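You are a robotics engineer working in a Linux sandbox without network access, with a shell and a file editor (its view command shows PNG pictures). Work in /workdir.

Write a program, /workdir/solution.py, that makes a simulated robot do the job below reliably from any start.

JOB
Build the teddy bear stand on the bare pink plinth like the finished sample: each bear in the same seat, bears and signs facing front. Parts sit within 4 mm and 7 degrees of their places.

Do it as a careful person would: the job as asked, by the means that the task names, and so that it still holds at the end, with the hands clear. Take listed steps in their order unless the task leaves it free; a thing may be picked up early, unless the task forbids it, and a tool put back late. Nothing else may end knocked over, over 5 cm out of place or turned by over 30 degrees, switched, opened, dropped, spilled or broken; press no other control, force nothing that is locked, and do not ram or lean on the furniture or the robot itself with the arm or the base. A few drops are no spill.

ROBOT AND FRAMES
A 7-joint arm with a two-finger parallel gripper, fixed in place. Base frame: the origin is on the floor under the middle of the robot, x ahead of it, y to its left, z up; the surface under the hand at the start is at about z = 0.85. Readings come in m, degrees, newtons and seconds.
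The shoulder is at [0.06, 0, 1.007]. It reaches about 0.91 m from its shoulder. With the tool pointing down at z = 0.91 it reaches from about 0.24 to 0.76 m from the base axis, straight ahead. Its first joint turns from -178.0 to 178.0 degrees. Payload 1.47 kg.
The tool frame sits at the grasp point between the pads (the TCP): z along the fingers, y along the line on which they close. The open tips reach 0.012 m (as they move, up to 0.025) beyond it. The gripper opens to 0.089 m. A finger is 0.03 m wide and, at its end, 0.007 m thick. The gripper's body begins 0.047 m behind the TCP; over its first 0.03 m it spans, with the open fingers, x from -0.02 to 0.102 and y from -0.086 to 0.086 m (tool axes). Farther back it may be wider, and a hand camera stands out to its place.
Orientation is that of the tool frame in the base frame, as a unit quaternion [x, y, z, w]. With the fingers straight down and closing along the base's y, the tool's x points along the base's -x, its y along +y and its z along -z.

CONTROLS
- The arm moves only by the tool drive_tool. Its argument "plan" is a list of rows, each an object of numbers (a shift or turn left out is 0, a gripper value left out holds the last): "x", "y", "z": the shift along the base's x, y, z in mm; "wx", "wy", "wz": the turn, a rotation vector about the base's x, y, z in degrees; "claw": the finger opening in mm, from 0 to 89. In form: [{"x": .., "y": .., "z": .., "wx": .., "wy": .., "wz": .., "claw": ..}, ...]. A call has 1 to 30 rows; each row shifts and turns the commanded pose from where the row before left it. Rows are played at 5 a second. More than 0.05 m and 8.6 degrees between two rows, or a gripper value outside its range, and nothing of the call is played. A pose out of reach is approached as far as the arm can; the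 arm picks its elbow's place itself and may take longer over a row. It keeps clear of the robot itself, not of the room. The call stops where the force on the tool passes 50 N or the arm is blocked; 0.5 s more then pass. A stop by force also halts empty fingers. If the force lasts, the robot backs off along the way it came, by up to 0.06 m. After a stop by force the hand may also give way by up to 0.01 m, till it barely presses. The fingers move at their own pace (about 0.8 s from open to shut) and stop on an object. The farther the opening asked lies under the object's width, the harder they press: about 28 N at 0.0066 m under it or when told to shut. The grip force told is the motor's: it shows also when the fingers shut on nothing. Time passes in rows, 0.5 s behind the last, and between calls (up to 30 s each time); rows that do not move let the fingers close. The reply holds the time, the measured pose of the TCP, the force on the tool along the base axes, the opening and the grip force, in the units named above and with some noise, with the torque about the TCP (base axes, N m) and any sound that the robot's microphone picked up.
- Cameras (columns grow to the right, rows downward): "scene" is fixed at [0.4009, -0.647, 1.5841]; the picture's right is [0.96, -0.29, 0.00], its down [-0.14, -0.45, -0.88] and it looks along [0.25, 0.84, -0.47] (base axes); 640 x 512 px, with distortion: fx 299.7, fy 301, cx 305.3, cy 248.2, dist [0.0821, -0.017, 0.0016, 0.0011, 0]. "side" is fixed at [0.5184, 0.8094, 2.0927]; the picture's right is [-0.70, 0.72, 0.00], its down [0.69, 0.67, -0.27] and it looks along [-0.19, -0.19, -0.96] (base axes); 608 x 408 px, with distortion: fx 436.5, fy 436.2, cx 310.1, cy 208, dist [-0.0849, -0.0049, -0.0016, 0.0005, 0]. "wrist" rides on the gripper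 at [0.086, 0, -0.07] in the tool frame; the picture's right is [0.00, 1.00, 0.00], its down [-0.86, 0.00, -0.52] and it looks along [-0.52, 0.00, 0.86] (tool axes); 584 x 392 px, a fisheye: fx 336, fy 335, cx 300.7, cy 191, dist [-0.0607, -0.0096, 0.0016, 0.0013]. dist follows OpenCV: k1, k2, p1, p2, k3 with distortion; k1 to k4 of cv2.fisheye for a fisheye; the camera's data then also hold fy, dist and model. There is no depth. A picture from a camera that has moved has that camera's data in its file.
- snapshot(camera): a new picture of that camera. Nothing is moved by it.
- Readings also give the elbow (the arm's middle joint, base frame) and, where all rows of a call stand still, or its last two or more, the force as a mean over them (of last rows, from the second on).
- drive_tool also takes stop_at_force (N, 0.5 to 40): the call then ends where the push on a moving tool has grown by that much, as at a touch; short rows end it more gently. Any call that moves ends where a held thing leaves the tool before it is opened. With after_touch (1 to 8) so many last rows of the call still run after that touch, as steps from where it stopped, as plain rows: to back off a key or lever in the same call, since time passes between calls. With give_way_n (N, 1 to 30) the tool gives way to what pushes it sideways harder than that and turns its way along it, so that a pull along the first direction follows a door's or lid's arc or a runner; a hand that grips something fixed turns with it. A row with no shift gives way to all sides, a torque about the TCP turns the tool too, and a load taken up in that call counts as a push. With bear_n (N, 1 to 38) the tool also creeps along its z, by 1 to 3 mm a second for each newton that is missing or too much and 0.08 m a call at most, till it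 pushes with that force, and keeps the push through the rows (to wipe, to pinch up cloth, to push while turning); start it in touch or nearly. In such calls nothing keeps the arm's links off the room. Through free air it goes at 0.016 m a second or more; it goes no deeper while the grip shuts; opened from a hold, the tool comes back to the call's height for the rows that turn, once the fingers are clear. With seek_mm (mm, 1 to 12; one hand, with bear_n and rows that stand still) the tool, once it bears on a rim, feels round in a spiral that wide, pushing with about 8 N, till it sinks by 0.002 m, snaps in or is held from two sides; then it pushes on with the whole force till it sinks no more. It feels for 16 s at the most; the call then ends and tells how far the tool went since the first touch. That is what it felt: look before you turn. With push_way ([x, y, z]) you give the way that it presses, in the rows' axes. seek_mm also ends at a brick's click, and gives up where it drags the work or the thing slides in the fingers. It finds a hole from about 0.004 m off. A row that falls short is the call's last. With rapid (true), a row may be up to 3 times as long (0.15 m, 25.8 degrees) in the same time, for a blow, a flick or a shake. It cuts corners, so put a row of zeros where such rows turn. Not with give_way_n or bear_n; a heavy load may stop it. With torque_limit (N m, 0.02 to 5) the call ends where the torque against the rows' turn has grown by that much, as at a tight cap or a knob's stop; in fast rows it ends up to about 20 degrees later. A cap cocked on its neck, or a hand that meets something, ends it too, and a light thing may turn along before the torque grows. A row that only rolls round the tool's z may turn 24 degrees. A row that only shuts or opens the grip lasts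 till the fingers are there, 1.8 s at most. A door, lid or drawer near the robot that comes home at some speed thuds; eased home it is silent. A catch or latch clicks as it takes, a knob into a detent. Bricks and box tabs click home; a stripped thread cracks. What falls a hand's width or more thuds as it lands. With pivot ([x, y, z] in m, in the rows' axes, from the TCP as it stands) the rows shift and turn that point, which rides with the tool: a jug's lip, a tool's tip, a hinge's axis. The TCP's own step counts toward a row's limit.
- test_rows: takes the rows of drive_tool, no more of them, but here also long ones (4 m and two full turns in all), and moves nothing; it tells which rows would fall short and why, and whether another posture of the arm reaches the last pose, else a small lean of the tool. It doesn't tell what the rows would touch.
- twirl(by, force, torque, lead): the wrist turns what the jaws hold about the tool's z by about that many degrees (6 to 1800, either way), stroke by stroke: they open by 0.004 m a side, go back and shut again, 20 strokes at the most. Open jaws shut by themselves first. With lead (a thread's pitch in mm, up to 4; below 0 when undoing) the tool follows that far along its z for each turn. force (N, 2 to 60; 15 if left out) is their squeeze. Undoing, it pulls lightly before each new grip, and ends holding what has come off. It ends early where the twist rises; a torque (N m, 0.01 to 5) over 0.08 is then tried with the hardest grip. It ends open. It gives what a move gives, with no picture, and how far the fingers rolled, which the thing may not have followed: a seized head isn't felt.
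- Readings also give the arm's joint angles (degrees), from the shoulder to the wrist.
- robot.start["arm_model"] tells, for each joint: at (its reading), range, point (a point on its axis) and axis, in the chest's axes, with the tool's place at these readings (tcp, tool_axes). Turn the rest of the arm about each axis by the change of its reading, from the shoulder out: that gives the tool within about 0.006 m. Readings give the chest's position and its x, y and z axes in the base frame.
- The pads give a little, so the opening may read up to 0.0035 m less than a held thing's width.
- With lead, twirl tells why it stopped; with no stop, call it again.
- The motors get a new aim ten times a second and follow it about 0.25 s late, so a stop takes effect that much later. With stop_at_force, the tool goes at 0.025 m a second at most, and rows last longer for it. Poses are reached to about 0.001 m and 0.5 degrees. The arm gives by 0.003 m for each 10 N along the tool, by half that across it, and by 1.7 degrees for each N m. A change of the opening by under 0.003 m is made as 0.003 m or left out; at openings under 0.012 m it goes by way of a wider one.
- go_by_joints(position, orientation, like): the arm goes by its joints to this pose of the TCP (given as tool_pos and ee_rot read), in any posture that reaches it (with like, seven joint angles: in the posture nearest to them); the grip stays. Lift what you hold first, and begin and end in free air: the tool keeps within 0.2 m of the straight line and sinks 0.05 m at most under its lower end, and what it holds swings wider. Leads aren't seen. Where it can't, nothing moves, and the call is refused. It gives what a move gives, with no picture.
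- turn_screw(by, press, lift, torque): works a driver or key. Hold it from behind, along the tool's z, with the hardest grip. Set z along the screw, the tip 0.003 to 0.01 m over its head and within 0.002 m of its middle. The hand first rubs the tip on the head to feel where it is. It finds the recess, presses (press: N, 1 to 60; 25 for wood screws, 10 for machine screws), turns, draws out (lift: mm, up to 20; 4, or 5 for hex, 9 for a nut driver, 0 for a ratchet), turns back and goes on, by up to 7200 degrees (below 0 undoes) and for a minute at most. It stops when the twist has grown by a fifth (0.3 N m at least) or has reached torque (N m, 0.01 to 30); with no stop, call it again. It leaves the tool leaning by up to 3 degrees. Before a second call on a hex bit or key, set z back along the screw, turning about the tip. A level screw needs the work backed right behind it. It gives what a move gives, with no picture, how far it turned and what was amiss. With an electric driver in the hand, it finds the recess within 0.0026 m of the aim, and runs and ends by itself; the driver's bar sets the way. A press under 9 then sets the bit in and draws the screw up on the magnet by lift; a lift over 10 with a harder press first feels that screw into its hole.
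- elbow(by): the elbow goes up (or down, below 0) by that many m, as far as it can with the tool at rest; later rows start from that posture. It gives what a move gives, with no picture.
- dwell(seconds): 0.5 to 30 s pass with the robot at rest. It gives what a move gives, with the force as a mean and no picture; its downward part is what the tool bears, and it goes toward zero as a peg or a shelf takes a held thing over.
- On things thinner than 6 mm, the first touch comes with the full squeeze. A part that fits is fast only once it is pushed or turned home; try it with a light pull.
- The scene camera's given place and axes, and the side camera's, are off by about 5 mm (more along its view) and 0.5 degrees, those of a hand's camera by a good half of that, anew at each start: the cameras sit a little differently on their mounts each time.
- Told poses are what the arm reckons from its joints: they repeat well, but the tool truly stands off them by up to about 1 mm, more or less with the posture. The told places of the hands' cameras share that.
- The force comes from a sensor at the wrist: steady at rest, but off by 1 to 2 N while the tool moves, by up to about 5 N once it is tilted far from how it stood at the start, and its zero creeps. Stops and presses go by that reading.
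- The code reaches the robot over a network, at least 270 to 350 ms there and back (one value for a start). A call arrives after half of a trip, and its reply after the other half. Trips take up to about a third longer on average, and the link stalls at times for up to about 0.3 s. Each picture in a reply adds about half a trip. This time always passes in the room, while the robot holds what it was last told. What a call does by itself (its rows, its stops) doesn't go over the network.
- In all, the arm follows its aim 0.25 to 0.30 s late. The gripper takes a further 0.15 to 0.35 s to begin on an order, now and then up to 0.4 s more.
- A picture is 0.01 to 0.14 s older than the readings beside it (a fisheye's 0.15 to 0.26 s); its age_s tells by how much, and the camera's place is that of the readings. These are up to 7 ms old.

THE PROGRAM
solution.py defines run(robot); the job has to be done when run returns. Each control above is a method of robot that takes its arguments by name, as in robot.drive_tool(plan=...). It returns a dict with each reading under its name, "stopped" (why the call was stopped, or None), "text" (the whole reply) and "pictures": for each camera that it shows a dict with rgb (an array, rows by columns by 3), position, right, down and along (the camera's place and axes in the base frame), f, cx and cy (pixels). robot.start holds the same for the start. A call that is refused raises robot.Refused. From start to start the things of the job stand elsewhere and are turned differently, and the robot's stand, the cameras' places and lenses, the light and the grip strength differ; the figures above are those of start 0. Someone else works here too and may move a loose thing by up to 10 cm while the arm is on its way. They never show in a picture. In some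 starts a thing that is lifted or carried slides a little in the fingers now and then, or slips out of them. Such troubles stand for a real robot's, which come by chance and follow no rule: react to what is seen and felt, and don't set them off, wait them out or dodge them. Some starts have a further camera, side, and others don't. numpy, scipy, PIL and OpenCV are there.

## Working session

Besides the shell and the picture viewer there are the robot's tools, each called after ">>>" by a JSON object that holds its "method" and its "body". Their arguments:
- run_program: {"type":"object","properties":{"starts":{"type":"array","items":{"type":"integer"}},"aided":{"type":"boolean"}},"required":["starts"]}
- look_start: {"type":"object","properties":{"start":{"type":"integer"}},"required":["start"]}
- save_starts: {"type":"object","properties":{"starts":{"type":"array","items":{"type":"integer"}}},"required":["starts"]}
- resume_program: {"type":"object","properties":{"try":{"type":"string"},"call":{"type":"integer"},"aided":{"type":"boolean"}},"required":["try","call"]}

Start 0 reads:
clock: 0.0
tool_pos: [0.3352, 0.4156, 1.1192]
ee_rot: [0.0, 1.0, 0.0, 0.0]
ft_force: [0.0, 0.0, 0.0]
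torque: [0.0, 0.0, 0.0]
opening: 0.0889
grasp_force: 0.0
joint angles: [56.0, 5.2, 0.4, 85.7, -0.1, 89.1, -123.5]
elbow: [0.1039, 0.0662, 1.294]
chest position: [0.0001, -0.0, 1.0071]
chest axes: [[1.0, 0.0, 0.0], [0.0, 1.0, 0.0], [0.0, 0.0, 1.0]]
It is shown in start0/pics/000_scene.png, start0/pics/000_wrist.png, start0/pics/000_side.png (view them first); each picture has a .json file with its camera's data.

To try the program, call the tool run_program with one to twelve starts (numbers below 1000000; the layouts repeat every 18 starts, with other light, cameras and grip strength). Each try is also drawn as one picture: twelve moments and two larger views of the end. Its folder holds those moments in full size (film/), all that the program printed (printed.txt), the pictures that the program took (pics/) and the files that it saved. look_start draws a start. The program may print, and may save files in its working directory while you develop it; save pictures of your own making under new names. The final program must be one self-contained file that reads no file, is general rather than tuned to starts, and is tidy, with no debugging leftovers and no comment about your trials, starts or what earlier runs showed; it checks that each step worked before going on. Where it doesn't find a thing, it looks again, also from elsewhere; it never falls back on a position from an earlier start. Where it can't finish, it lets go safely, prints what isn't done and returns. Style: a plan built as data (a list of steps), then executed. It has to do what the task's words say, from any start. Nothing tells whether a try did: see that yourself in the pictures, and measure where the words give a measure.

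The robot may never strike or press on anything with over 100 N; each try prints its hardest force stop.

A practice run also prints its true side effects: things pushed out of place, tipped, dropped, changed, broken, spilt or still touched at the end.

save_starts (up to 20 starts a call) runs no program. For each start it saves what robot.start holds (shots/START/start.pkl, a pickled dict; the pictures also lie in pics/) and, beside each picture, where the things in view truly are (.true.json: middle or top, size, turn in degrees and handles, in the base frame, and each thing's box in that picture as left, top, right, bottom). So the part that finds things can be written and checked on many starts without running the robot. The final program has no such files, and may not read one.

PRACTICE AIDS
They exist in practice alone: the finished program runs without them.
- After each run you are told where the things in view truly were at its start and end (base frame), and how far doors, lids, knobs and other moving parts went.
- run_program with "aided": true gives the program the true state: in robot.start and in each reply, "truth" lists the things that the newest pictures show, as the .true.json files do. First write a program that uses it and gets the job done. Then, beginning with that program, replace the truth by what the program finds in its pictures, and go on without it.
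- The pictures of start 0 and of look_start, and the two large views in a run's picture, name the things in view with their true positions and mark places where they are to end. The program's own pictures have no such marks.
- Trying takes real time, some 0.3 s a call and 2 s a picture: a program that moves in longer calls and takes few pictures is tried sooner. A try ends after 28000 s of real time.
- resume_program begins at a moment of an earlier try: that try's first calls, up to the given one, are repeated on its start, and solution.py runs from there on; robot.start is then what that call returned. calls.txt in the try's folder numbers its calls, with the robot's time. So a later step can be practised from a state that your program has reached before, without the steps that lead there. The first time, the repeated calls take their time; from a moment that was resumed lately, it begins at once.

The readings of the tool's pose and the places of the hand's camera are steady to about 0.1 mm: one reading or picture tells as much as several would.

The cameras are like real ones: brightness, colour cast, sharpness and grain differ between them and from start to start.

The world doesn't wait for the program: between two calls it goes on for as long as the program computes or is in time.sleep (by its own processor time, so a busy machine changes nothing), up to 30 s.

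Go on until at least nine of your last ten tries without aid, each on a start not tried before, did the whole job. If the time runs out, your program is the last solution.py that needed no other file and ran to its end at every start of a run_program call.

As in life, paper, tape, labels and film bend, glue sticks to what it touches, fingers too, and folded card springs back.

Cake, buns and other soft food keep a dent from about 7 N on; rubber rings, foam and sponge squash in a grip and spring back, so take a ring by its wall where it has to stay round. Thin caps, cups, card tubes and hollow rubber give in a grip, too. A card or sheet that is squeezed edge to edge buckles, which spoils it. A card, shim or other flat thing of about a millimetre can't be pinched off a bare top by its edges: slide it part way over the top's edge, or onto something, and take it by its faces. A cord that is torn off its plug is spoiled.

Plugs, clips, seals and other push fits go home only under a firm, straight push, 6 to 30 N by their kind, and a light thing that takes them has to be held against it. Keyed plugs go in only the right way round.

```bash
cd /workdir; ls -laR . | head -60; cat start0/pics/*.json; nproc; free -g; python3 -c "import cv2, numpy, scipy; print(cv2.__version__, numpy.__version__, scipy.__version__)"; python3 --version; pip list 2>/dev/null
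```

```text
.:
total 16
drwxr-xr-x  4 agent agent 4096 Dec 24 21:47 .
drwxr-xr-x 22 root  root  4096 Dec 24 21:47 ..
drwxr-xr-x  2 agent agent 4096 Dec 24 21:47 pics
drwxr-xr-x  3 agent agent 4096 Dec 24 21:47 start0

./pics:
total 8
drwxr-xr-x 2 agent agent 4096 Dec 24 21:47 .
drwxr-xr-x 4 agent agent 4096 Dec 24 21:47 ..

./start0:
total 12
drwxr-xr-x 3 agent agent 4096 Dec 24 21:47 .
drwxr-xr-x 4 agent agent 4096 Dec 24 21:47 ..
drwxr-xr-x 2 agent agent 4096 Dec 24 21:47 pics

./start0/pics:
total 1276
drwxr-xr-x 2 agent agent   4096 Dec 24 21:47 .
drwxr-xr-x 3 agent agent   4096 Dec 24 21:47 ..
-rw-r--r-- 1 agent agent    274 Jan  1  1970 000_scene.json
-rw-r--r-- 1 agent agent 558199 Jan  1  1970 000_scene.png
-rw-r--r-- 1 agent agent    277 Jan  1  1970 000_side.json
-rw-r--r-- 1 agent agent 360998 Jan  1  1970 000_side.png
-rw-r--r-- 1 agent agent    274 Jan  1  1970 000_wrist.json
-rw-r--r-- 1 agent agent 356527 Jan  1  1970 000_wrist.png
{"position": [0.4009, -0.647, 1.5841], "right": [0.9581, -0.2864, 0.0], "down": [-0.1354, -0.453, -0.8812], "along": [0.2523, 0.8443, -0.4728], "f": 299.7, "cx": 305.3, "cy": 248.2, "fy": 301.0, "dist": [0.0821, -0.017, 0.0016, 0.0011, 0], "model": "radial", "age_s": 0.107}{"position": [0.5184, 0.8094, 2.0927], "right": [-0.6988, 0.7153, 0.0], "down": [0.6886, 0.6727, -0.2708], "along": [-0.1937, -0.1892, -0.9626], "f": 436.5, "cx": 310.1, "cy": 208.0, "fy": 436.2, "dist": [-0.0849, -0.0049, -0.0016, 0.0005, 0], "model": "radial", "age_s": 0.07}{"position": [0.2489, 0.4153, 1.1889], "right": [-0.0003, 1.0, -0.0003], "down": [0.8555, 0.0004, 0.5178], "along": [0.5178, -0.0001, -0.8555], "f": 336.0, "cx": 300.7, "cy": 191.0, "fy": 335.0, "dist": [-0.0607, -0.0096, 0.0016, 0.0013], "model": "fisheye", "age_s": 0.231}2
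               total        used        free      shared  buff/cache   available
Mem:               3           0           3           0           0           3
Swap:              0           0           0
4.12.0 2.3.5 1.16.1
Python 3.13.15
```

View /workdir/start0/pics/000_scene.png

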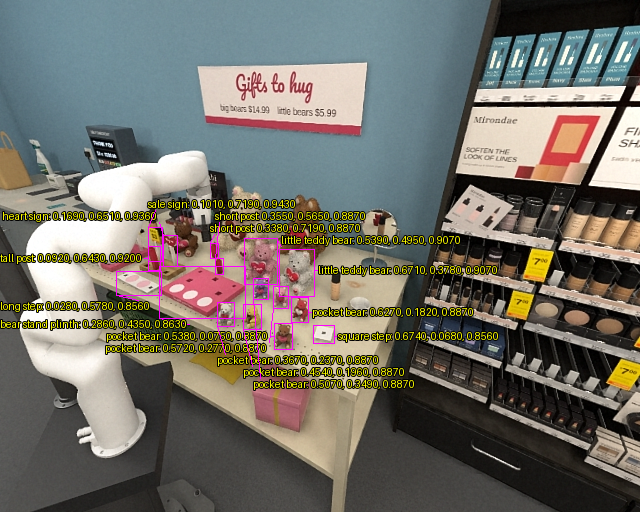

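View /workdir/start0/pics/000_wrist.png

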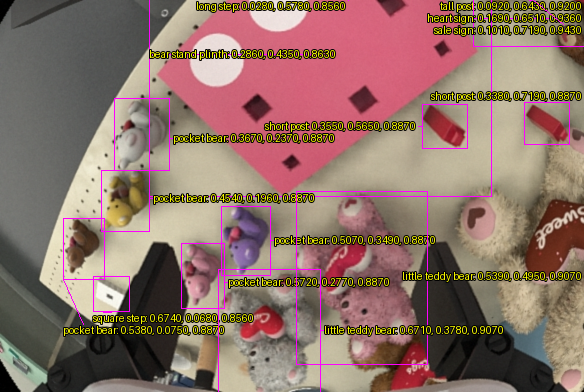

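View /workdir/start0/pics/000_side.png

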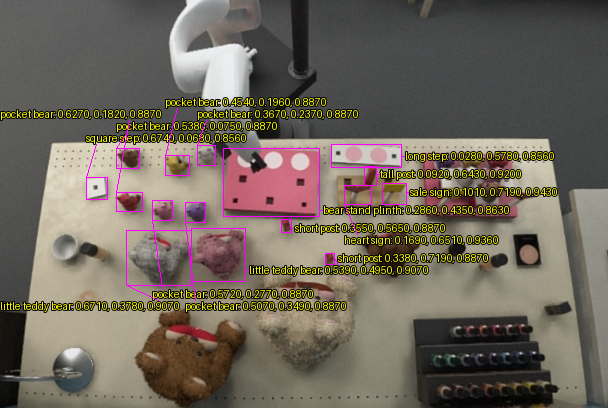

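>>> {"method": "save_starts", "body": {"starts": [0,1,2,3,4,5,6,7,8,9,10,11,12,13,14,15,16,17]}}

```text
shots/0: start.pkl, pics/000_scene.true.json, pics/000_wrist.true.json, pics/000_side.true.json
shots/1: start.pkl, pics/000_scene.true.json, pics/000_wrist.true.json, pics/000_side.true.json
shots/2: start.pkl, pics/000_scene.true.json, pics/000_wrist.true.json, pics/000_side.true.json
shots/3: start.pkl, pics/000_scene.true.json, pics/000_wrist.true.json, pics/000_side.true.json
shots/4: start.pkl, pics/000_scene.true.json, pics/000_wrist.true.json, pics/000_side.true.json
shots/5: start.pkl, pics/000_scene.true.json, pics/000_wrist.true.json, pics/000_side.true.json
shots/6: start.pkl, pics/000_scene.true.json, pics/000_wrist.true.json, pics/000_side.true.json
shots/7: start.pkl, pics/000_scene.true.json, pics/000_wrist.true.json, pics/000_side.true.json
shots/8: start.pkl, pics/000_scene.true.json, pics/000_wrist.true.json, pics/000_side.true.json
shots/9: start.pkl, pics/000_scene.true.json, pics/000_wrist.true.json, pics/000_side.true.json
shots/10: start.pkl, pics/000_scene.true.json, pics/000_wrist.true.json, pics/000_side.true.json
shots/11: start.pkl, pics/000_scene.true.json, pics/000_wrist.true.json, pics/000_side.true.json
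shots/12: start.pkl, pics/000_scene.true.json, pics/000_wrist.true.json, pics/000_side.true.json
shots/13: start.pkl, pics/000_scene.true.json, pics/000_wrist.true.json, pics/000_side.true.json
shots/14: start.pkl, pics/000_scene.true.json, pics/000_wrist.true.json, pics/000_side.true.json
shots/15: start.pkl, pics/000_scene.true.json, pics/000_wrist.true.json, pics/000_side.true.json
shots/16: start.pkl, pics/000_scene.true.json, pics/000_wrist.true.json, pics/000_side.true.json
shots/17: start.pkl, pics/000_scene.true.json, pics/000_wrist.true.json, pics/000_side.true.json
```

```bash
cd /workdir; ls shots/0 shots/0/pics; cat shots/0/pics/000_scene.true.json; echo; cat shots/0/pics/000_side.true.json | head -c 1000; python3 -c "
import pickle
s=pickle.load(open('shots/0/start.pkl','rb'))
for k,v in s.items():
    if k=='pictures':
        for c,p in v.items():
            print(c,{a:(b if a!='rgb' else b.shape) for a,b in p.items()})
    else: print(k,v)
"
```

```text
shots/0:
pics
start.pkl

shots/0/pics:
000_scene.json
000_scene.png
000_scene.true.json
000_side.json
000_side.png
000_side.true.json
000_wrist.json
000_wrist.png
000_wrist.true.json
{"time_s": 0.0, "things": [{"name": "bear stand plinth", "centre": [0.286, 0.435, 0.863], "size": [0.27, 0.194, 0.026], "yaw": -49.0, "tilt": 0, "foot_top_z": [0.85, 0.876], "box": [159, 266, 245, 318]}, {"name": "short post", "centre": [0.338, 0.719, 0.887], "size": [0.02, 0.02, 0.074], "yaw": 58.0, "tilt": 0, "foot_top_z": [0.85, 0.924], "box": [210, 243, 218, 258]}, {"name": "short post", "centre": [0.355, 0.565, 0.887], "size": [0.02, 0.02, 0.074], "yaw": 158.0, "tilt": 0, "foot_top_z": [0.85, 0.924], "box": [215, 258, 223, 274]}, {"name": "tall post", "centre": [0.092, 0.643, 0.92], "size": [0.02, 0.02, 0.129], "yaw":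 -45.0, "tilt": 0, "foot_top_z": [0.856, 0.985], "box": [148, 246, 160, 270]}, {"name": "long step", "centre": [0.028, 0.578, 0.856], "size": [0.21, 0.058, 0.012], "yaw": -49.0, "tilt": 0, "foot_top_z": [0.85, 0.862], "box": [116, 271, 161, 295]}, {"name": "square step", "centre": [0.674, 0.068, 0.856], "size": [0.058, 0.058, 0.012], "yaw": 59.0, "tilt": 0, "foot_top_z": [0.85, 0.862], "box": [313, 325, 334, 343]}, {"name": "heart sign", "centre": [0.169, 0.651, 0.936], "size": [0.07, 0.012, 0.161], "yaw": -45.0, "tilt": 0, "foot_top_z": [0.856, 1.017], "box": [163, 235, 177, 266]}, {"name": "sale sign", "centre": [0.101, 0.719, 0.943], "size": [0.054, 0.012, 0.174], "yaw": -45.0, "tilt": 0, "foot_top_z": [0.856, 1.03], "box": [148, 227, 162, 261]}, {"name": "pocket bear", "centre": [0.538, 0.075, 0.887], "size": [0.056, 0.056, 0.073], "yaw": -31.0, "tilt": 0, "foot_top_z": [0.85, 0.923], "box": [274, 323, 292, 349]}, {"name": "pocket bear", "centre": [0.572, 0.277, 0.887], "size": [0.056, 0.056, 0.073], "yaw": -25.0, "tilt": 0, "foot_top_z": [0.85, 0.923], "box": [273, 286, 288, 308]}, {"name": "pocket bear", "centre": [0.367, 0.237, 0.887], "size": [0.056, 0.056, 0.073], "yaw": -29.0, "tilt": 0, "foot_top_z": [0.85, 0.923], "box": [217, 302, 234, 326]}, {"name": "pocket bear", "centre": [0.627, 0.182, 0.887], "size": [0.056, 0.056, 0.073], "yaw": -53.0, "tilt": 0, "foot_top_z": [0.85, 0.923], "box": [291, 297, 308, 322]}, {"name": "pocket bear", "centre": [0.454, 0.196, 0.887], "size": [0.056, 0.056, 0.073], "yaw": -79.0, "tilt": 0, "foot_top_z": [0.85, 0.923], "box": [243, 304, 261, 329]}, {"name": "pocket bear", "centre": [0.507, 0.349, 0.887], "size": [0.056, 0.056, 0.073], "yaw": -26.0, "tilt": 0, "foot_top_z": [0.85, 0.923], "box": [253, 278, 268, 299]}, {"name":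 "little teddy bear", "centre": [0.539, 0.495, 0.907], "corners": [[0.591, 0.518, 0.864], [0.548, 0.551, 0.864], [0.458, 0.478, 0.864], [0.546, 0.412, 0.864]], "top_z": 1.011, "box": [244, 238, 277, 284]}, {"name": "little teddy bear", "centre": [0.671, 0.378, 0.907], "corners": [[0.707, 0.429, 0.864], [0.592, 0.404, 0.862], [0.642, 0.3, 0.864], [0.726, 0.363, 0.878]], "top_z": 1.002, "box": [279, 249, 314, 296]}]}
{"time_s": 0.0, "things": [{"name": "bear stand plinth", "centre": [0.286, 0.435, 0.863], "size": [0.27, 0.194, 0.026], "yaw": -49.0, "tilt": 0, "foot_top_z": [0.85, 0.876], "box": [223, 148, 319, 216]}, {"name": "short post", "centre": [0.338, 0.719, 0.887], "size": [0.02, 0.02, 0.074], "yaw": 58.0, "tilt": 0, "foot_top_z": [0.85, 0.924], "box": [325, 253, 334, 264]}, {"name": "short post", "centre": [0.355, 0.565, 0.887], "size": [0.02, 0.02, 0.074], "yaw": 158.0, "tilt": 0, "foot_top_z": [0.85, 0.924], "box": [281, 219, 291, 232]}, {"name": "tall post", "centre": [0.092, 0.643, 0.92], "size": [0.02, 0.02, 0.129], "yaw": -45.0, "tilt": 0, "foot_top_z": [0.856, 0.985], "box": [364, 166, 376, 185]}, {"name": "long step", "centre": [0.028, 0.578, 0.856], "size": [0.21, 0.058, 0.012], "yaw": -49.0, "tilt": 0, "foot_top_z": [0.85, 0.862], "box": [331, 144, 401, 167]}, {"name": "square step", "centre": [0.674, 0.068, 0.856], "size": [0.058, 0.058, 0.012], "yaw": 59.0, "tilt": 0, "foot_top_stopped None
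text clock: 0.0
tool_pos: [0.3352, 0.4156, 1.1192]
ee_rot: [0.0, 1.0, 0.0, 0.0]
ft_force: [0.0, 0.0, 0.0]
torque: [0.0, 0.0, 0.0]
opening: 0.0889
grasp_force: 0.0
joint angles: [56.0, 5.2, 0.4, 85.7, -0.1, 89.1, -123.5]
elbow: [0.1039, 0.0662, 1.294]
chest position: [0.0001, -0.0, 1.0071]
chest axes: [[1.0, 0.0, 0.0], [0.0, 1.0, 0.0], [0.0, 0.0, 1.0]]
clock 0.0
tool_pos [0.3352, 0.4156, 1.1192]
ee_rot [0.0, 1.0, 0.0, 0.0]
ft_force [0.0, 0.0, 0.0]
torque [0.0, 0.0, 0.0]
opening 0.0889
grasp_force 0.0
joint angles [56.0, 5.2, 0.4, 85.7, -0.1, 89.1, -123.5]
elbow [0.1039, 0.0662, 1.294]
chest position [0.0001, -0.0, 1.0071]
chest axes [[1.0, 0.0, 0.0], [0.0, 1.0, 0.0], [0.0, 0.0, 1.0]]
scene {'position': array([ 0.4009, -0.647 ,  1.5841]), 'right': array([ 0.9581, -0.2864,  0.    ]), 'down': array([-0.1354, -0.453 , -0.8812]), 'along': array([ 0.2523,  0.8443, -0.4728]), 'f': 299.7, 'cx': 305.3, 'cy': 248.2, 'fy': 301.0, 'dist': array([ 0.0821, -0.017 ,  0.0016,  0.0011,  0.    ]), 'model': 'radial', 'age_s': 0.107, 'rgb': (512, 640, 3)}
wrist {'position': array([0.2489, 0.4153, 1.1889]), 'right': array([-3.e-04,  1.e+00, -3.e-04]), 'down': array([8.555e-01, 4.000e-04, 5.178e-01]), 'along': array([ 5.178e-01, -1.000e-04, -8.555e-01]), 'f': 336.0, 'cx': 300.7, 'cy': 191.0, 'fy': 335.0, 'dist': array([-0.0607, -0.0096,  0.0016,  0.0013]), 'model': 'fisheye', 'age_s': 0.231, 'rgb': (392, 584, 3)}
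side {'position': array([0.5184, 0.8094, 2.0927]), 'right': array([-0.6988,  0.7153,  0.    ]), 'down': array([ 0.6886,  0.6727, -0.2708]), 'along': array([-0.1937, -0.1892, -0.9626]), 'f': 436.5, 'cx': 310.1, 'cy': 208.0, 'fy': 436.2, 'dist': array([-0.0849, -0.0049, -0.0016,  0.0005,  0.    ]), 'model': 'radial', 'age_s': 0.07, 'rgb': (408, 608, 3)}
arm_model {'at': [56.04, 5.2, 0.45, 85.72, -0.05, 89.09, -123.5], 'range': [[-175.0, 175.0], [-116.0, 118.0], [-175.0, 175.0], [-3.0, 181.0], [-175.0, 175.0], [-95.0, 178.0], [-175.0, 175.0]], 'point': [[0.06, 0.0, 0.0], [0.06, 0.0, 0.0], [0.0748, 0.022, 0.2918], [0.1037, 0.0656, 0.287], [0.2935, 0.3522, 0.359], [0.2935, 0.3522, 0.359], [0.3355, 0.4155, 0.262]], 'axis': [[0.0, 0.0, 1.0], [-0.8295, 0.5585, 0.0], [0.0506, 0.0752, 0.9959], [-0.8338, 0.5521, 0.0007], [0.552, 0.8337, -0.0161], [-0.8338, 0.5521, -0.0002], [0.0001, -0.0003, -1.0]], 'slides': [False, False, False, False, False, False, False], 'tcp': [0.3355, 0.4155, 0.1122], 'tool_axes': [[-1.0, 0.0001, -0.0001], [0.0001, 1.0, -0.0003], [0.0001, -0.0003, -1.0]]}
```

```bash
cd /workdir; python3 -c "
import cv2
for c,box in [('scene',(60,180,380,380)),('side',(60,120,560,330))]:
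    im=cv2.imread(f'shots/0/pics/000_{c}.png')
    x0,y0,x1,y1=box
    cv2.imwrite(f'/tmp/{c}.png',cv2.resize(im[y0:y1,x0:x1],None,fx=4 if c=='scene' else 3,fy=4 if c=='scene' else 3,interpolation=cv2.INTER_CUBIC))
im=cv2.imread('shots/0/pics/000_wrist.png')
cv2.imwrite('/tmp/wrist.png',cv2.resize(im,None,fx=2,fy=2,interpolation=cv2.INTER_CUBIC))
"
```

```text
(no output)
```

View /tmp/scene.png

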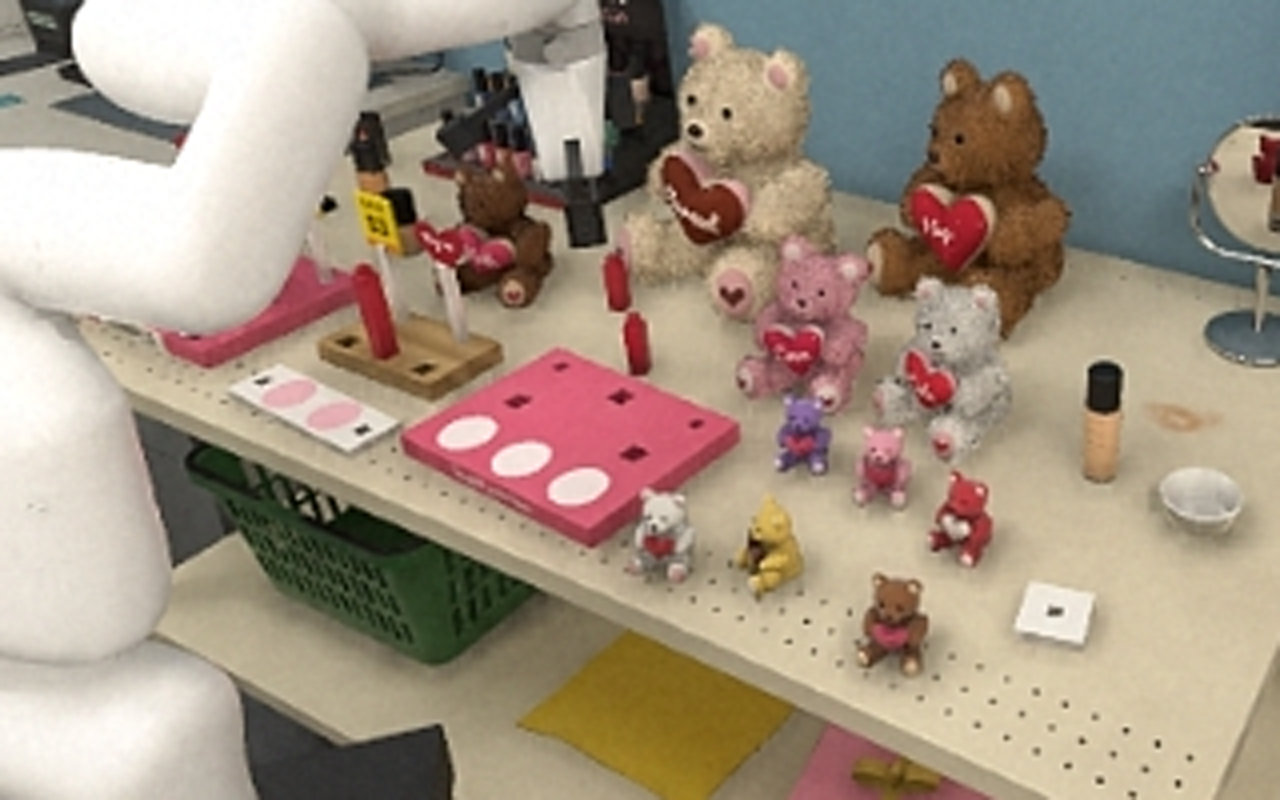

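View /tmp/side.png

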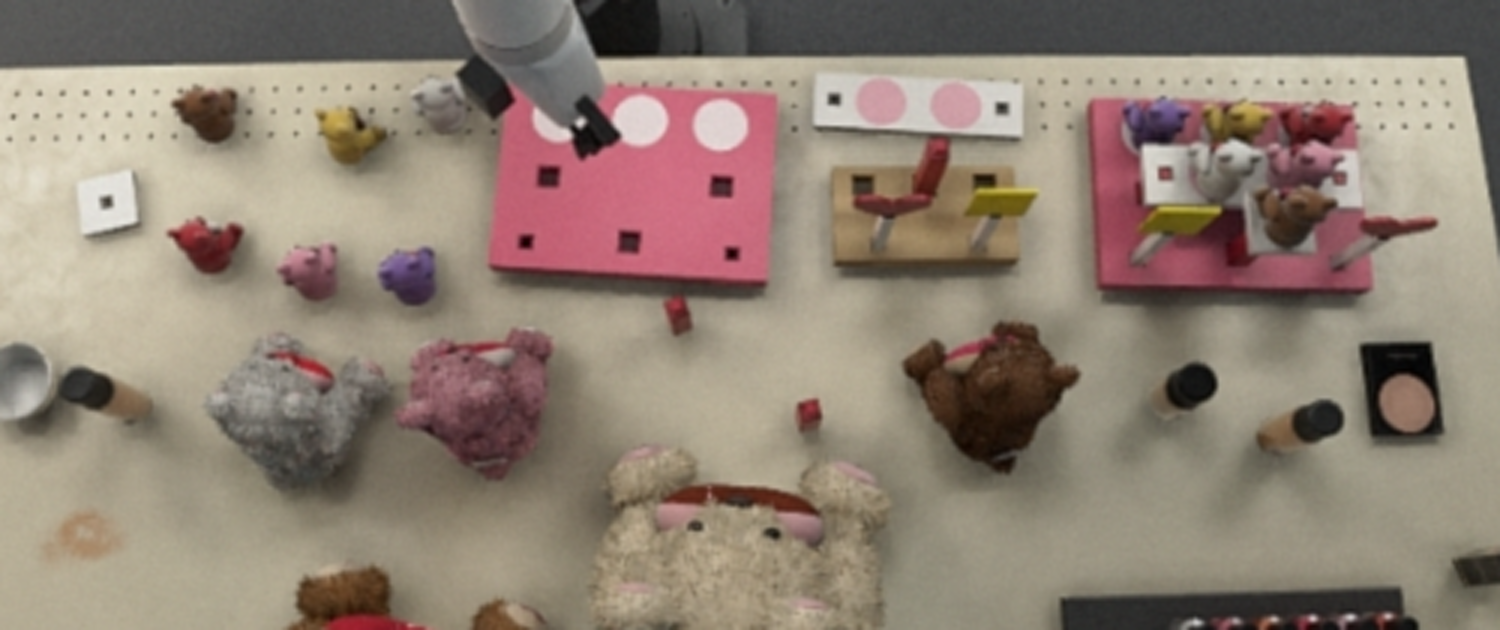

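View /tmp/wrist.png

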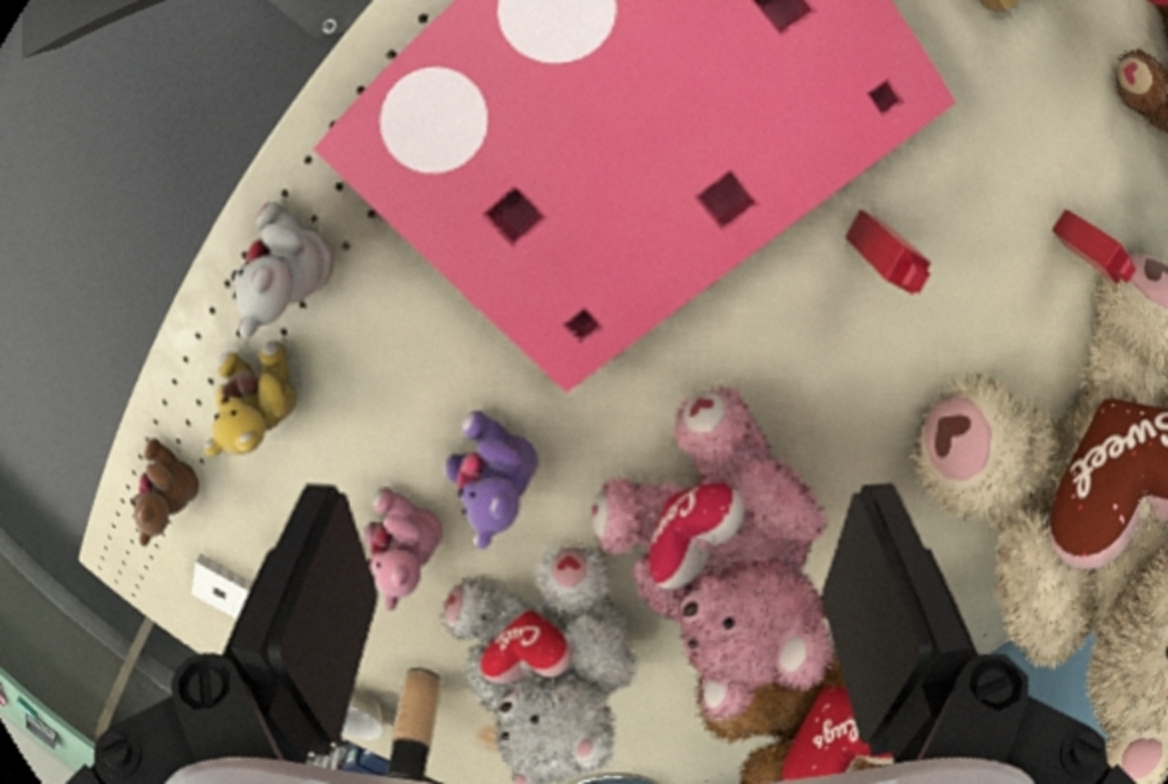

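```bash
cd /workdir; python3 -c "
import json,pickle,glob
for s in range(18):
    st=pickle.load(open(f'shots/{s}/start.pkl','rb'))
    print('==',s,list(st['pictures']),st['tool_pos'],st['ee_rot'],st['joint angles'],st['chest position'])
    for c,p in st['pictures'].items(): print('   ',c,p['position'],p['along'],p['rgb'].shape,p['f'],p['model'])
    seen={}
    for f in glob.glob(f'shots/{s}/pics/*.true.json'):
        for t in json.load(open(f))['things']:
            seen[(t['name'],tuple(t['centre']))]=t
    for k,t in sorted(seen.items()):
        if 'little' in k[0]: continue
        print('  ',k[0],t['centre'],t.get('size'),t.get('yaw'),t.get('tilt'))
" > /tmp/all.txt; head -130 /tmp/all.txt
```

```text
== 0 ['scene', 'wrist', 'side'] [0.3352, 0.4156, 1.1192] [0.0, 1.0, 0.0, 0.0] [56.0, 5.2, 0.4, 85.7, -0.1, 89.1, -123.5] [0.0001, -0.0, 1.0071]
    scene [ 0.4009 -0.647   1.5841] [ 0.2523  0.8443 -0.4728] (512, 640, 3) 299.7 radial
    wrist [0.2489 0.4153 1.1889] [ 5.178e-01 -1.000e-04 -8.555e-01] (392, 584, 3) 336.0 fisheye
    side [0.5184 0.8094 2.0927] [-0.1937 -0.1892 -0.9626] (408, 608, 3) 436.5 radial
   bear stand plinth [0.286, 0.435, 0.863] [0.27, 0.194, 0.026] -49.0 0
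   heart sign [0.169, 0.651, 0.936] [0.07, 0.012, 0.161] -45.0 0
   long step [0.028, 0.578, 0.856] [0.21, 0.058, 0.012] -49.0 0
   pocket bear [0.367, 0.237, 0.887] [0.056, 0.056, 0.073] -29.0 0
   pocket bear [0.454, 0.196, 0.887] [0.056, 0.056, 0.073] -79.0 0
   pocket bear [0.507, 0.349, 0.887] [0.056, 0.056, 0.073] -26.0 0
   pocket bear [0.538, 0.075, 0.887] [0.056, 0.056, 0.073] -31.0 0
   pocket bear [0.572, 0.277, 0.887] [0.056, 0.056, 0.073] -25.0 0
   pocket bear [0.627, 0.182, 0.887] [0.056, 0.056, 0.073] -53.0 0
   sale sign [0.101, 0.719, 0.943] [0.054, 0.012, 0.174] -45.0 0
   short post [0.338, 0.719, 0.887] [0.02, 0.02, 0.074] 58.0 0
   short post [0.355, 0.565, 0.887] [0.02, 0.02, 0.074] 158.0 0
   square step [0.674, 0.068, 0.856] [0.058, 0.058, 0.012] 59.0 0
   tall post [0.092, 0.643, 0.92] [0.02, 0.02, 0.129] -45.0 0
== 1 ['scene', 'wrist', 'side'] [0.2232, 0.4055, 1.1957] [0.0, 1.0, 0.0, 0.0] [67.3, -2.6, 0.7, 81.8, 0.0, 100.8, -111.9] [0.0, -0.0, 1.007]
    scene [0.2212 0.6492 1.5827] [ 0.3113 -0.2214 -0.9241] (512, 640, 3) 208.5 radial
    wrist [0.1363 0.406  1.2655] [ 5.179e-01 -7.000e-04 -8.554e-01] (392, 584, 3) 336.0 fisheye
    side [0.0582 0.9172 2.0066] [ 0.1781 -0.2245 -0.9581] (408, 608, 3) 341.1 radial
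   bear stand plinth [0.303, 0.415, 0.863] [0.27, 0.194, 0.026] -46.0 0
   heart sign [0.183, 0.662, 0.936] [0.07, 0.012, 0.161] -45.0 0
   long step [0.018, 0.593, 0.856] [0.21, 0.058, 0.012] -26.0 0
   pocket bear [0.425, 0.246, 0.887] [0.056, 0.056, 0.073] 93.0 0
   pocket bear [0.479, 0.315, 0.887] [0.056, 0.056, 0.073] -49.0 0
   pocket bear [0.495, 0.128, 0.887] [0.056, 0.056, 0.073] -156.0 0
   pocket bear [0.559, 0.366, 0.887] [0.056, 0.056, 0.073] -136.0 0
   pocket bear [0.564, 0.201, 0.887] [0.056, 0.056, 0.073] -117.0 0
   pocket bear [0.62, 0.112, 0.887] [0.056, 0.056, 0.073] -51.0 0
   post holder [0.126, 0.674, 0.862] [0.18, 0.096, 0.024] -45.0 0
   sale sign [0.115, 0.73, 0.943] [0.054, 0.012, 0.174] -45.0 0
   short post [0.343, 0.652, 0.887] [0.02, 0.02, 0.074] -3.0 0
   short post [0.37, 0.562, 0.887] [0.02, 0.02, 0.074] -151.0 0
   square step [0.667, 0.256, 0.856] [0.058, 0.058, 0.012] -6.0 0
   tall post [0.106, 0.654, 0.92] [0.02, 0.02, 0.129] -45.0 0
== 2 ['scene', 'wrist', 'side'] [0.3789, 0.0994, 1.2009] [-0.001, 1.0, 0.0, 0.0] [83.7, -34.1, -39.4, 98.0, -22.0, 108.3, -137.8] [-0.0001, 0.0002, 1.0069]
    scene [ 0.3995 -0.6475  1.5833] [-0.1358  0.7086 -0.6925] (512, 640, 3) 292.4 radial
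    wrist [0.2925 0.0985 1.2706] [ 5.176e-01  8.000e-04 -8.556e-01] (392, 584, 3) 336.0 fisheye
    side [0.6009 0.1231 2.1357] [ 7.000e-04  3.870e-02 -9.992e-01] (408, 608, 3) 403.0 radial
   bear stand plinth [0.482, 0.166, 0.863] [0.27, 0.194, 0.026] -92.0 0
   heart sign [0.532, 0.374, 0.936] [0.07, 0.012, 0.161] -93.0 0
   long step [0.398, 0.441, 0.856] [0.21, 0.058, 0.012] -92.0 0
   pocket bear [0.373, -0.271, 0.887] [0.056, 0.056, 0.073] -85.0 0
   pocket bear [0.398, -0.028, 0.887] [0.056, 0.056, 0.073] -63.0 0
   pocket bear [0.484, -0.15, 0.887] [0.056, 0.056, 0.073] -88.0 0
   pocket bear [0.527, -0.247, 0.887] [0.056, 0.056, 0.073] -78.0 0
   pocket bear [0.552, -0.067, 0.887] [0.056, 0.056, 0.073] 80.0 0
   pocket bear [0.566, -0.161, 0.887] [0.056, 0.056, 0.073] -83.0 0
   sale sign [0.537, 0.47, 0.943] [0.054, 0.012, 0.174] -93.0 0
   short post [0.474, 0.559, 0.887] [0.02, 0.02, 0.074] -108.0 0
   short post [0.654, 0.171, 0.887] [0.02, 0.02, 0.074] 0.0 0
   square step [0.428, -0.365, 0.856] [0.058, 0.058, 0.012] -55.0 0
   tall post [0.475, 0.425, 0.92] [0.02, 0.02, 0.129] -93.0 0
== 3 ['scene', 'wrist', 'side'] [0.3496, 0.3029, 1.1475] [-0.001, 1.0, 0.0, 0.0] [45.1, -9.5, 1.0, 97.5, 0.2, 92.0, -134.0] [0.0001, 0.0001, 1.0071]
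    scene [ 0.2213 -0.6469  1.4246] [ 0.3674  0.8714 -0.3251] (512, 640, 3) 271.3 radial
    wrist [0.2631 0.3022 1.2173] [ 5.164e-01  5.000e-04 -8.564e-01] (392, 584, 3) 336.0 fisheye
    side [0.811  0.5823 2.0423] [-0.2958 -0.0828 -0.9517] (408, 608, 3) 486.2 radial
   bear stand plinth [0.385, 0.401, 0.863] [0.27, 0.194, 0.026] -45.0 0
   heart sign [0.292, 0.607, 0.936] [0.07, 0.012, 0.161] -52.0 0
   long step [0.154, 0.55, 0.856] [0.21, 0.058, 0.012] -44.0 0
   pocket bear [0.488, 0.199, 0.887] [0.056, 0.056, 0.073] -26.0 0
   pocket bear [0.554, 0.128, 0.887] [0.056, 0.056, 0.073] -55.0 0
   pocket bear [0.608, 0.321, 0.887] [0.056, 0.056, 0.073] -42.0 0
   pocket bear [0.633, 0.074, 0.887] [0.056, 0.056, 0.073] -28.0 0
   pocket bear [0.651, 0.216, 0.887] [0.056, 0.056, 0.073] -41.0 0
   pocket bear [0.768, 0.14, 0.887] [0.056, 0.056, 0.073] -80.0 0
   post holder [0.237, 0.625, 0.862] [0.18, 0.096, 0.024] -52.0 0
   sale sign [0.232, 0.682, 0.943] [0.054, 0.012, 0.174] -52.0 0
   short post [0.098, 0.524, 0.887] [0.02, 0.02, 0.074] -35.0 0
   short post [0.343, 0.689, 0.887] [0.02, 0.02, 0.074] 169.0 0
   square step [0.744, 0.013, 0.856] [0.058, 0.058, 0.012] -134.0 0
   tall post [0.215, 0.608, 0.92] [0.02, 0.02, 0.129] -52.0 0
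== 4 ['scene', 'wrist', 'side'] [0.3743, 0.2641, 1.1324] [-0.001, 1.0, 0.0, 0.0] [42.5, -11.9, -2.1, 102.4, -0.4, 89.5, -139.6] [0.0, 0.0002, 1.007]
    scene [-0.4834  1.0854  1.4814] [ 0.6676 -0.47   -0.5774] (512, 640, 3) 503.4 radial
    wrist [0.2875 0.2639 1.2019] [ 0.5175  0.0012 -0.8557] (392, 584, 3) 336.0 fisheye
    side [0.0827 1.2565 1.7985] [ 0.1478 -0.6076 -0.7803] (408, 608, 3) 396.5 radial
   bear stand plinth [0.313, 0.385, 0.863] [0.27, 0.194, 0.026] -41.0 0
   heart sign [0.19, 0.568, 0.936] [0.07, 0.012, 0.161] -50.0 0
   long step [0.032, 0.531, 0.856] [0.21, 0.058, 0.012] -50.0 0
   pocket bear [0.407, 0.166, 0.887] [0.056, 0.056, 0.073] -27.0 0
   pocket bear [0.508, 0.319, 0.887] [0.056, 0.056, 0.073] -45.0 0
   pocket bear [0.539, 0.102, 0.887] [0.056, 0.056, 0.073] 42.0 0
   pocket bear [0.568, 0.2, 0.887] [0.056, 0.056, 0.073] -14.0 0
   pocket bear [0.573, 0.019, 0.887] [0.056, 0.056, 0.073] -31.0 0
   pocket bear [0.677, 0.179, 0.887] [0.056, 0.056, 0.073] -39.0 0
   sale sign [0.128, 0.641, 0.943] [0.054, 0.012, 0.174] -50.0 0
   short post [0.125, 0.382, 0.887] [0.02, 0.02, 0.074] 55.0 0
   short post [0.23, 0.636, 0.887] [0.02, 0.02, 0.074] 51.0 0
   square step [0.742, -0.042, 0.856] [0.058, 0.058, 0.012] -153.0 0
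   tall post [0.113, 0.566, 0.92] [0.02, 0.02, 0.129] -50.0 0
== 5 ['scene', 'wrist', 'side'] [0.3924, 0.2449, 1.1983] [-0.001, 1.0, 0.0, 0.0] [37.9, -7.2, -1.4, 86.3, -0.1, 100.9, -143.5] [-0.0001, -0.0, 1.0069]
    scene [-0.8588  0.4205  1.3039] [ 0.9365  0.1548 -0.3145] (512, 640, 3) 527.2 radial
    wrist [0.3066 0.2451 1.2682] [ 5.166e-01  7.000e-04 -8.563e-01] (392, 584, 3) 336.0 fisheye
    side [0.5435 0.6782 2.0633] [-0.2986 -0.1981 -0.9336] (408, 608, 3) 446.1 radial
   bear stand plinth [0.277, 0.427, 0.863] [0.27, 0.194, 0.026] -50.0 0
   heart sign [0.201, 0.661, 0.936] [0.07, 0.012, 0.161] -45.0 0
   long step [0.038, 0.599, 0.856] [0.21, 0.058, 0.012] 146.0 0
   pocket bear [0.398, 0.231, 0.887] [0.056, 0.056, 0.073] -26.0 0
   pocket bear [0.454, 0.17, 0.887] [0.056, 0.056, 0.073] -41.0 0
   pocket bear [0.506, 0.357, 0.887] [0.056, 0.056, 0.073] -65.0 0
   pocket bear [0.532, 0.256, 0.887] [0.056, 0.056, 0.073] -47.0 0
   pocket bear [0.535, 0.071, 0.887] [0.056, 0.056, 0.073] -34.0 0
   pocket bear [0.605, 0.206, 0.887] [0.056, 0.056, 0.073] 142.0 0
   sale sign [0.133, 0.729, 0.943] [0.054, 0.012, 0.174] -45.0 0
   short post [0.031, 0.786, 0.887] [0.02, 0.02, 0.074] 35.0 0
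   short post [0.287, 0.647, 0.887] [0.02, 0.02, 0.074] -157.0 0
   square step [0.626, 0.025, 0.856] [0.058, 0.058, 0.012] -108.0 0
   tall post [0.124, 0.653, 0.92] [0.02, 0.02, 0.129] -45.0 0
== 6 ['scene', 'wrist', 'side'] [0.3061, 0.2078, 1.177] [0.0, 1.0, 0.0, 0.001] [46.9, -25.9, -4.6, 106.8, -2.0, 99.0, -137.5] [0.0001, -0.0001, 1.0071]
    scene [ 0.8972 -0.4723  1.317 ] [-0.3471  0.8381 -0.4209] (512, 640, 3) 540.3 radial
    wrist [0.2197 0.2078 1.247 ] [ 0.5176 -0.     -0.8557] (392, 584, 3) 336.0 fisheye
    side [0.2417 1.2098 1.7795] [ 0.1278 -0.608  -0.7836] (408, 608, 3) 392.5 radial
   bear stand plinth [0.426, 0.361, 0.863] [0.27, 0.194, 0.026] -52.0 0
   heart sign [0.326, 0.57, 0.936] [0.07, 0.012, 0.161] -42.0 0
   long step [0.189, 0.515, 0.856] [0.21, 0.058, 0.012] -44.0 0
   pocket bear [0.534, 0.154, 0.887] [0.056, 0.056, 0.073] -28.0 0
   pocket bear [0.583, 0.234, 0.887] [0.056, 0.056, 0.073] -48.0 0
   pocket bear [0.608, 0.103, 0.887] [0.056, 0.056, 0.073] -68.0 0
   pocket bear [0.67, 0.172, 0.887] [0.056, 0.056, 0.073] -13.0 0
   pocket bear [0.697, 0.064, 0.887] [0.056, 0.056, 0.073] 144.0 0
   pocket bear [0.78, 0.135, 0.887] [0.056, 0.056, 0.073] -81.0 0
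   sale sign [0.255, 0.634, 0.943] [0.054, 0.012, 0.174] -42.0 0
   short post [0.147, 0.474, 0.887] [0.02, 0.02, 0.074] 40.0 0
   short post [0.434, 0.582, 0.887] [0.02, 0.02, 0.074] -35.0 0
   square step [0.728, -0.034, 0.856] [0.058, 0.058, 0.012] -154.0 0
   tall post [0.25, 0.557, 0.92] [0.02, 0.02, 0.129] -42.0 0
== 7 ['scene', 'wrist', 'side'] [0.3964, 0.2389, 1.1834] [-0.001, 1.0, 0.0, 0.001] [36.5, -8.5, -1.0, 90.3, -0.2, 98.1, -144.6] [0.0002, -0.0, 1.0068]
    scene [0.2214 0.6493 1.4231] [ 0.41   -0.1928 -0.8915] (512, 640, 3) 208.5 radial
```

```bash
cd /workdir; python3 -c "
import cv2,numpy as np,os
for c in ['side','scene','wrist']:
  for part in range(2):
    ims=[]
    for s in range(part*9,part*9+9):
        f=f'shots/{s}/pics/000_{c}.png'
        im=cv2.imread(f) if os.path.exists(f) else np.zeros((400,600,3),np.uint8)
        h,w=im.shape[:2]
        o=np.zeros((512 if c=='scene' else 420,640,3),np.uint8); o[:h,:w]=im[:o.shape[0],:640]
        cv2.putText(o,str(s),(10,30),0,1,(0,255,255),2)
        ims.append(o)
    cv2.imwrite(f'/tmp/{c}_{part}.png',np.vstack([np.hstack(ims[i*3:i*3+3]) for i in range(3)]))
"
```

```text
(no output)
```

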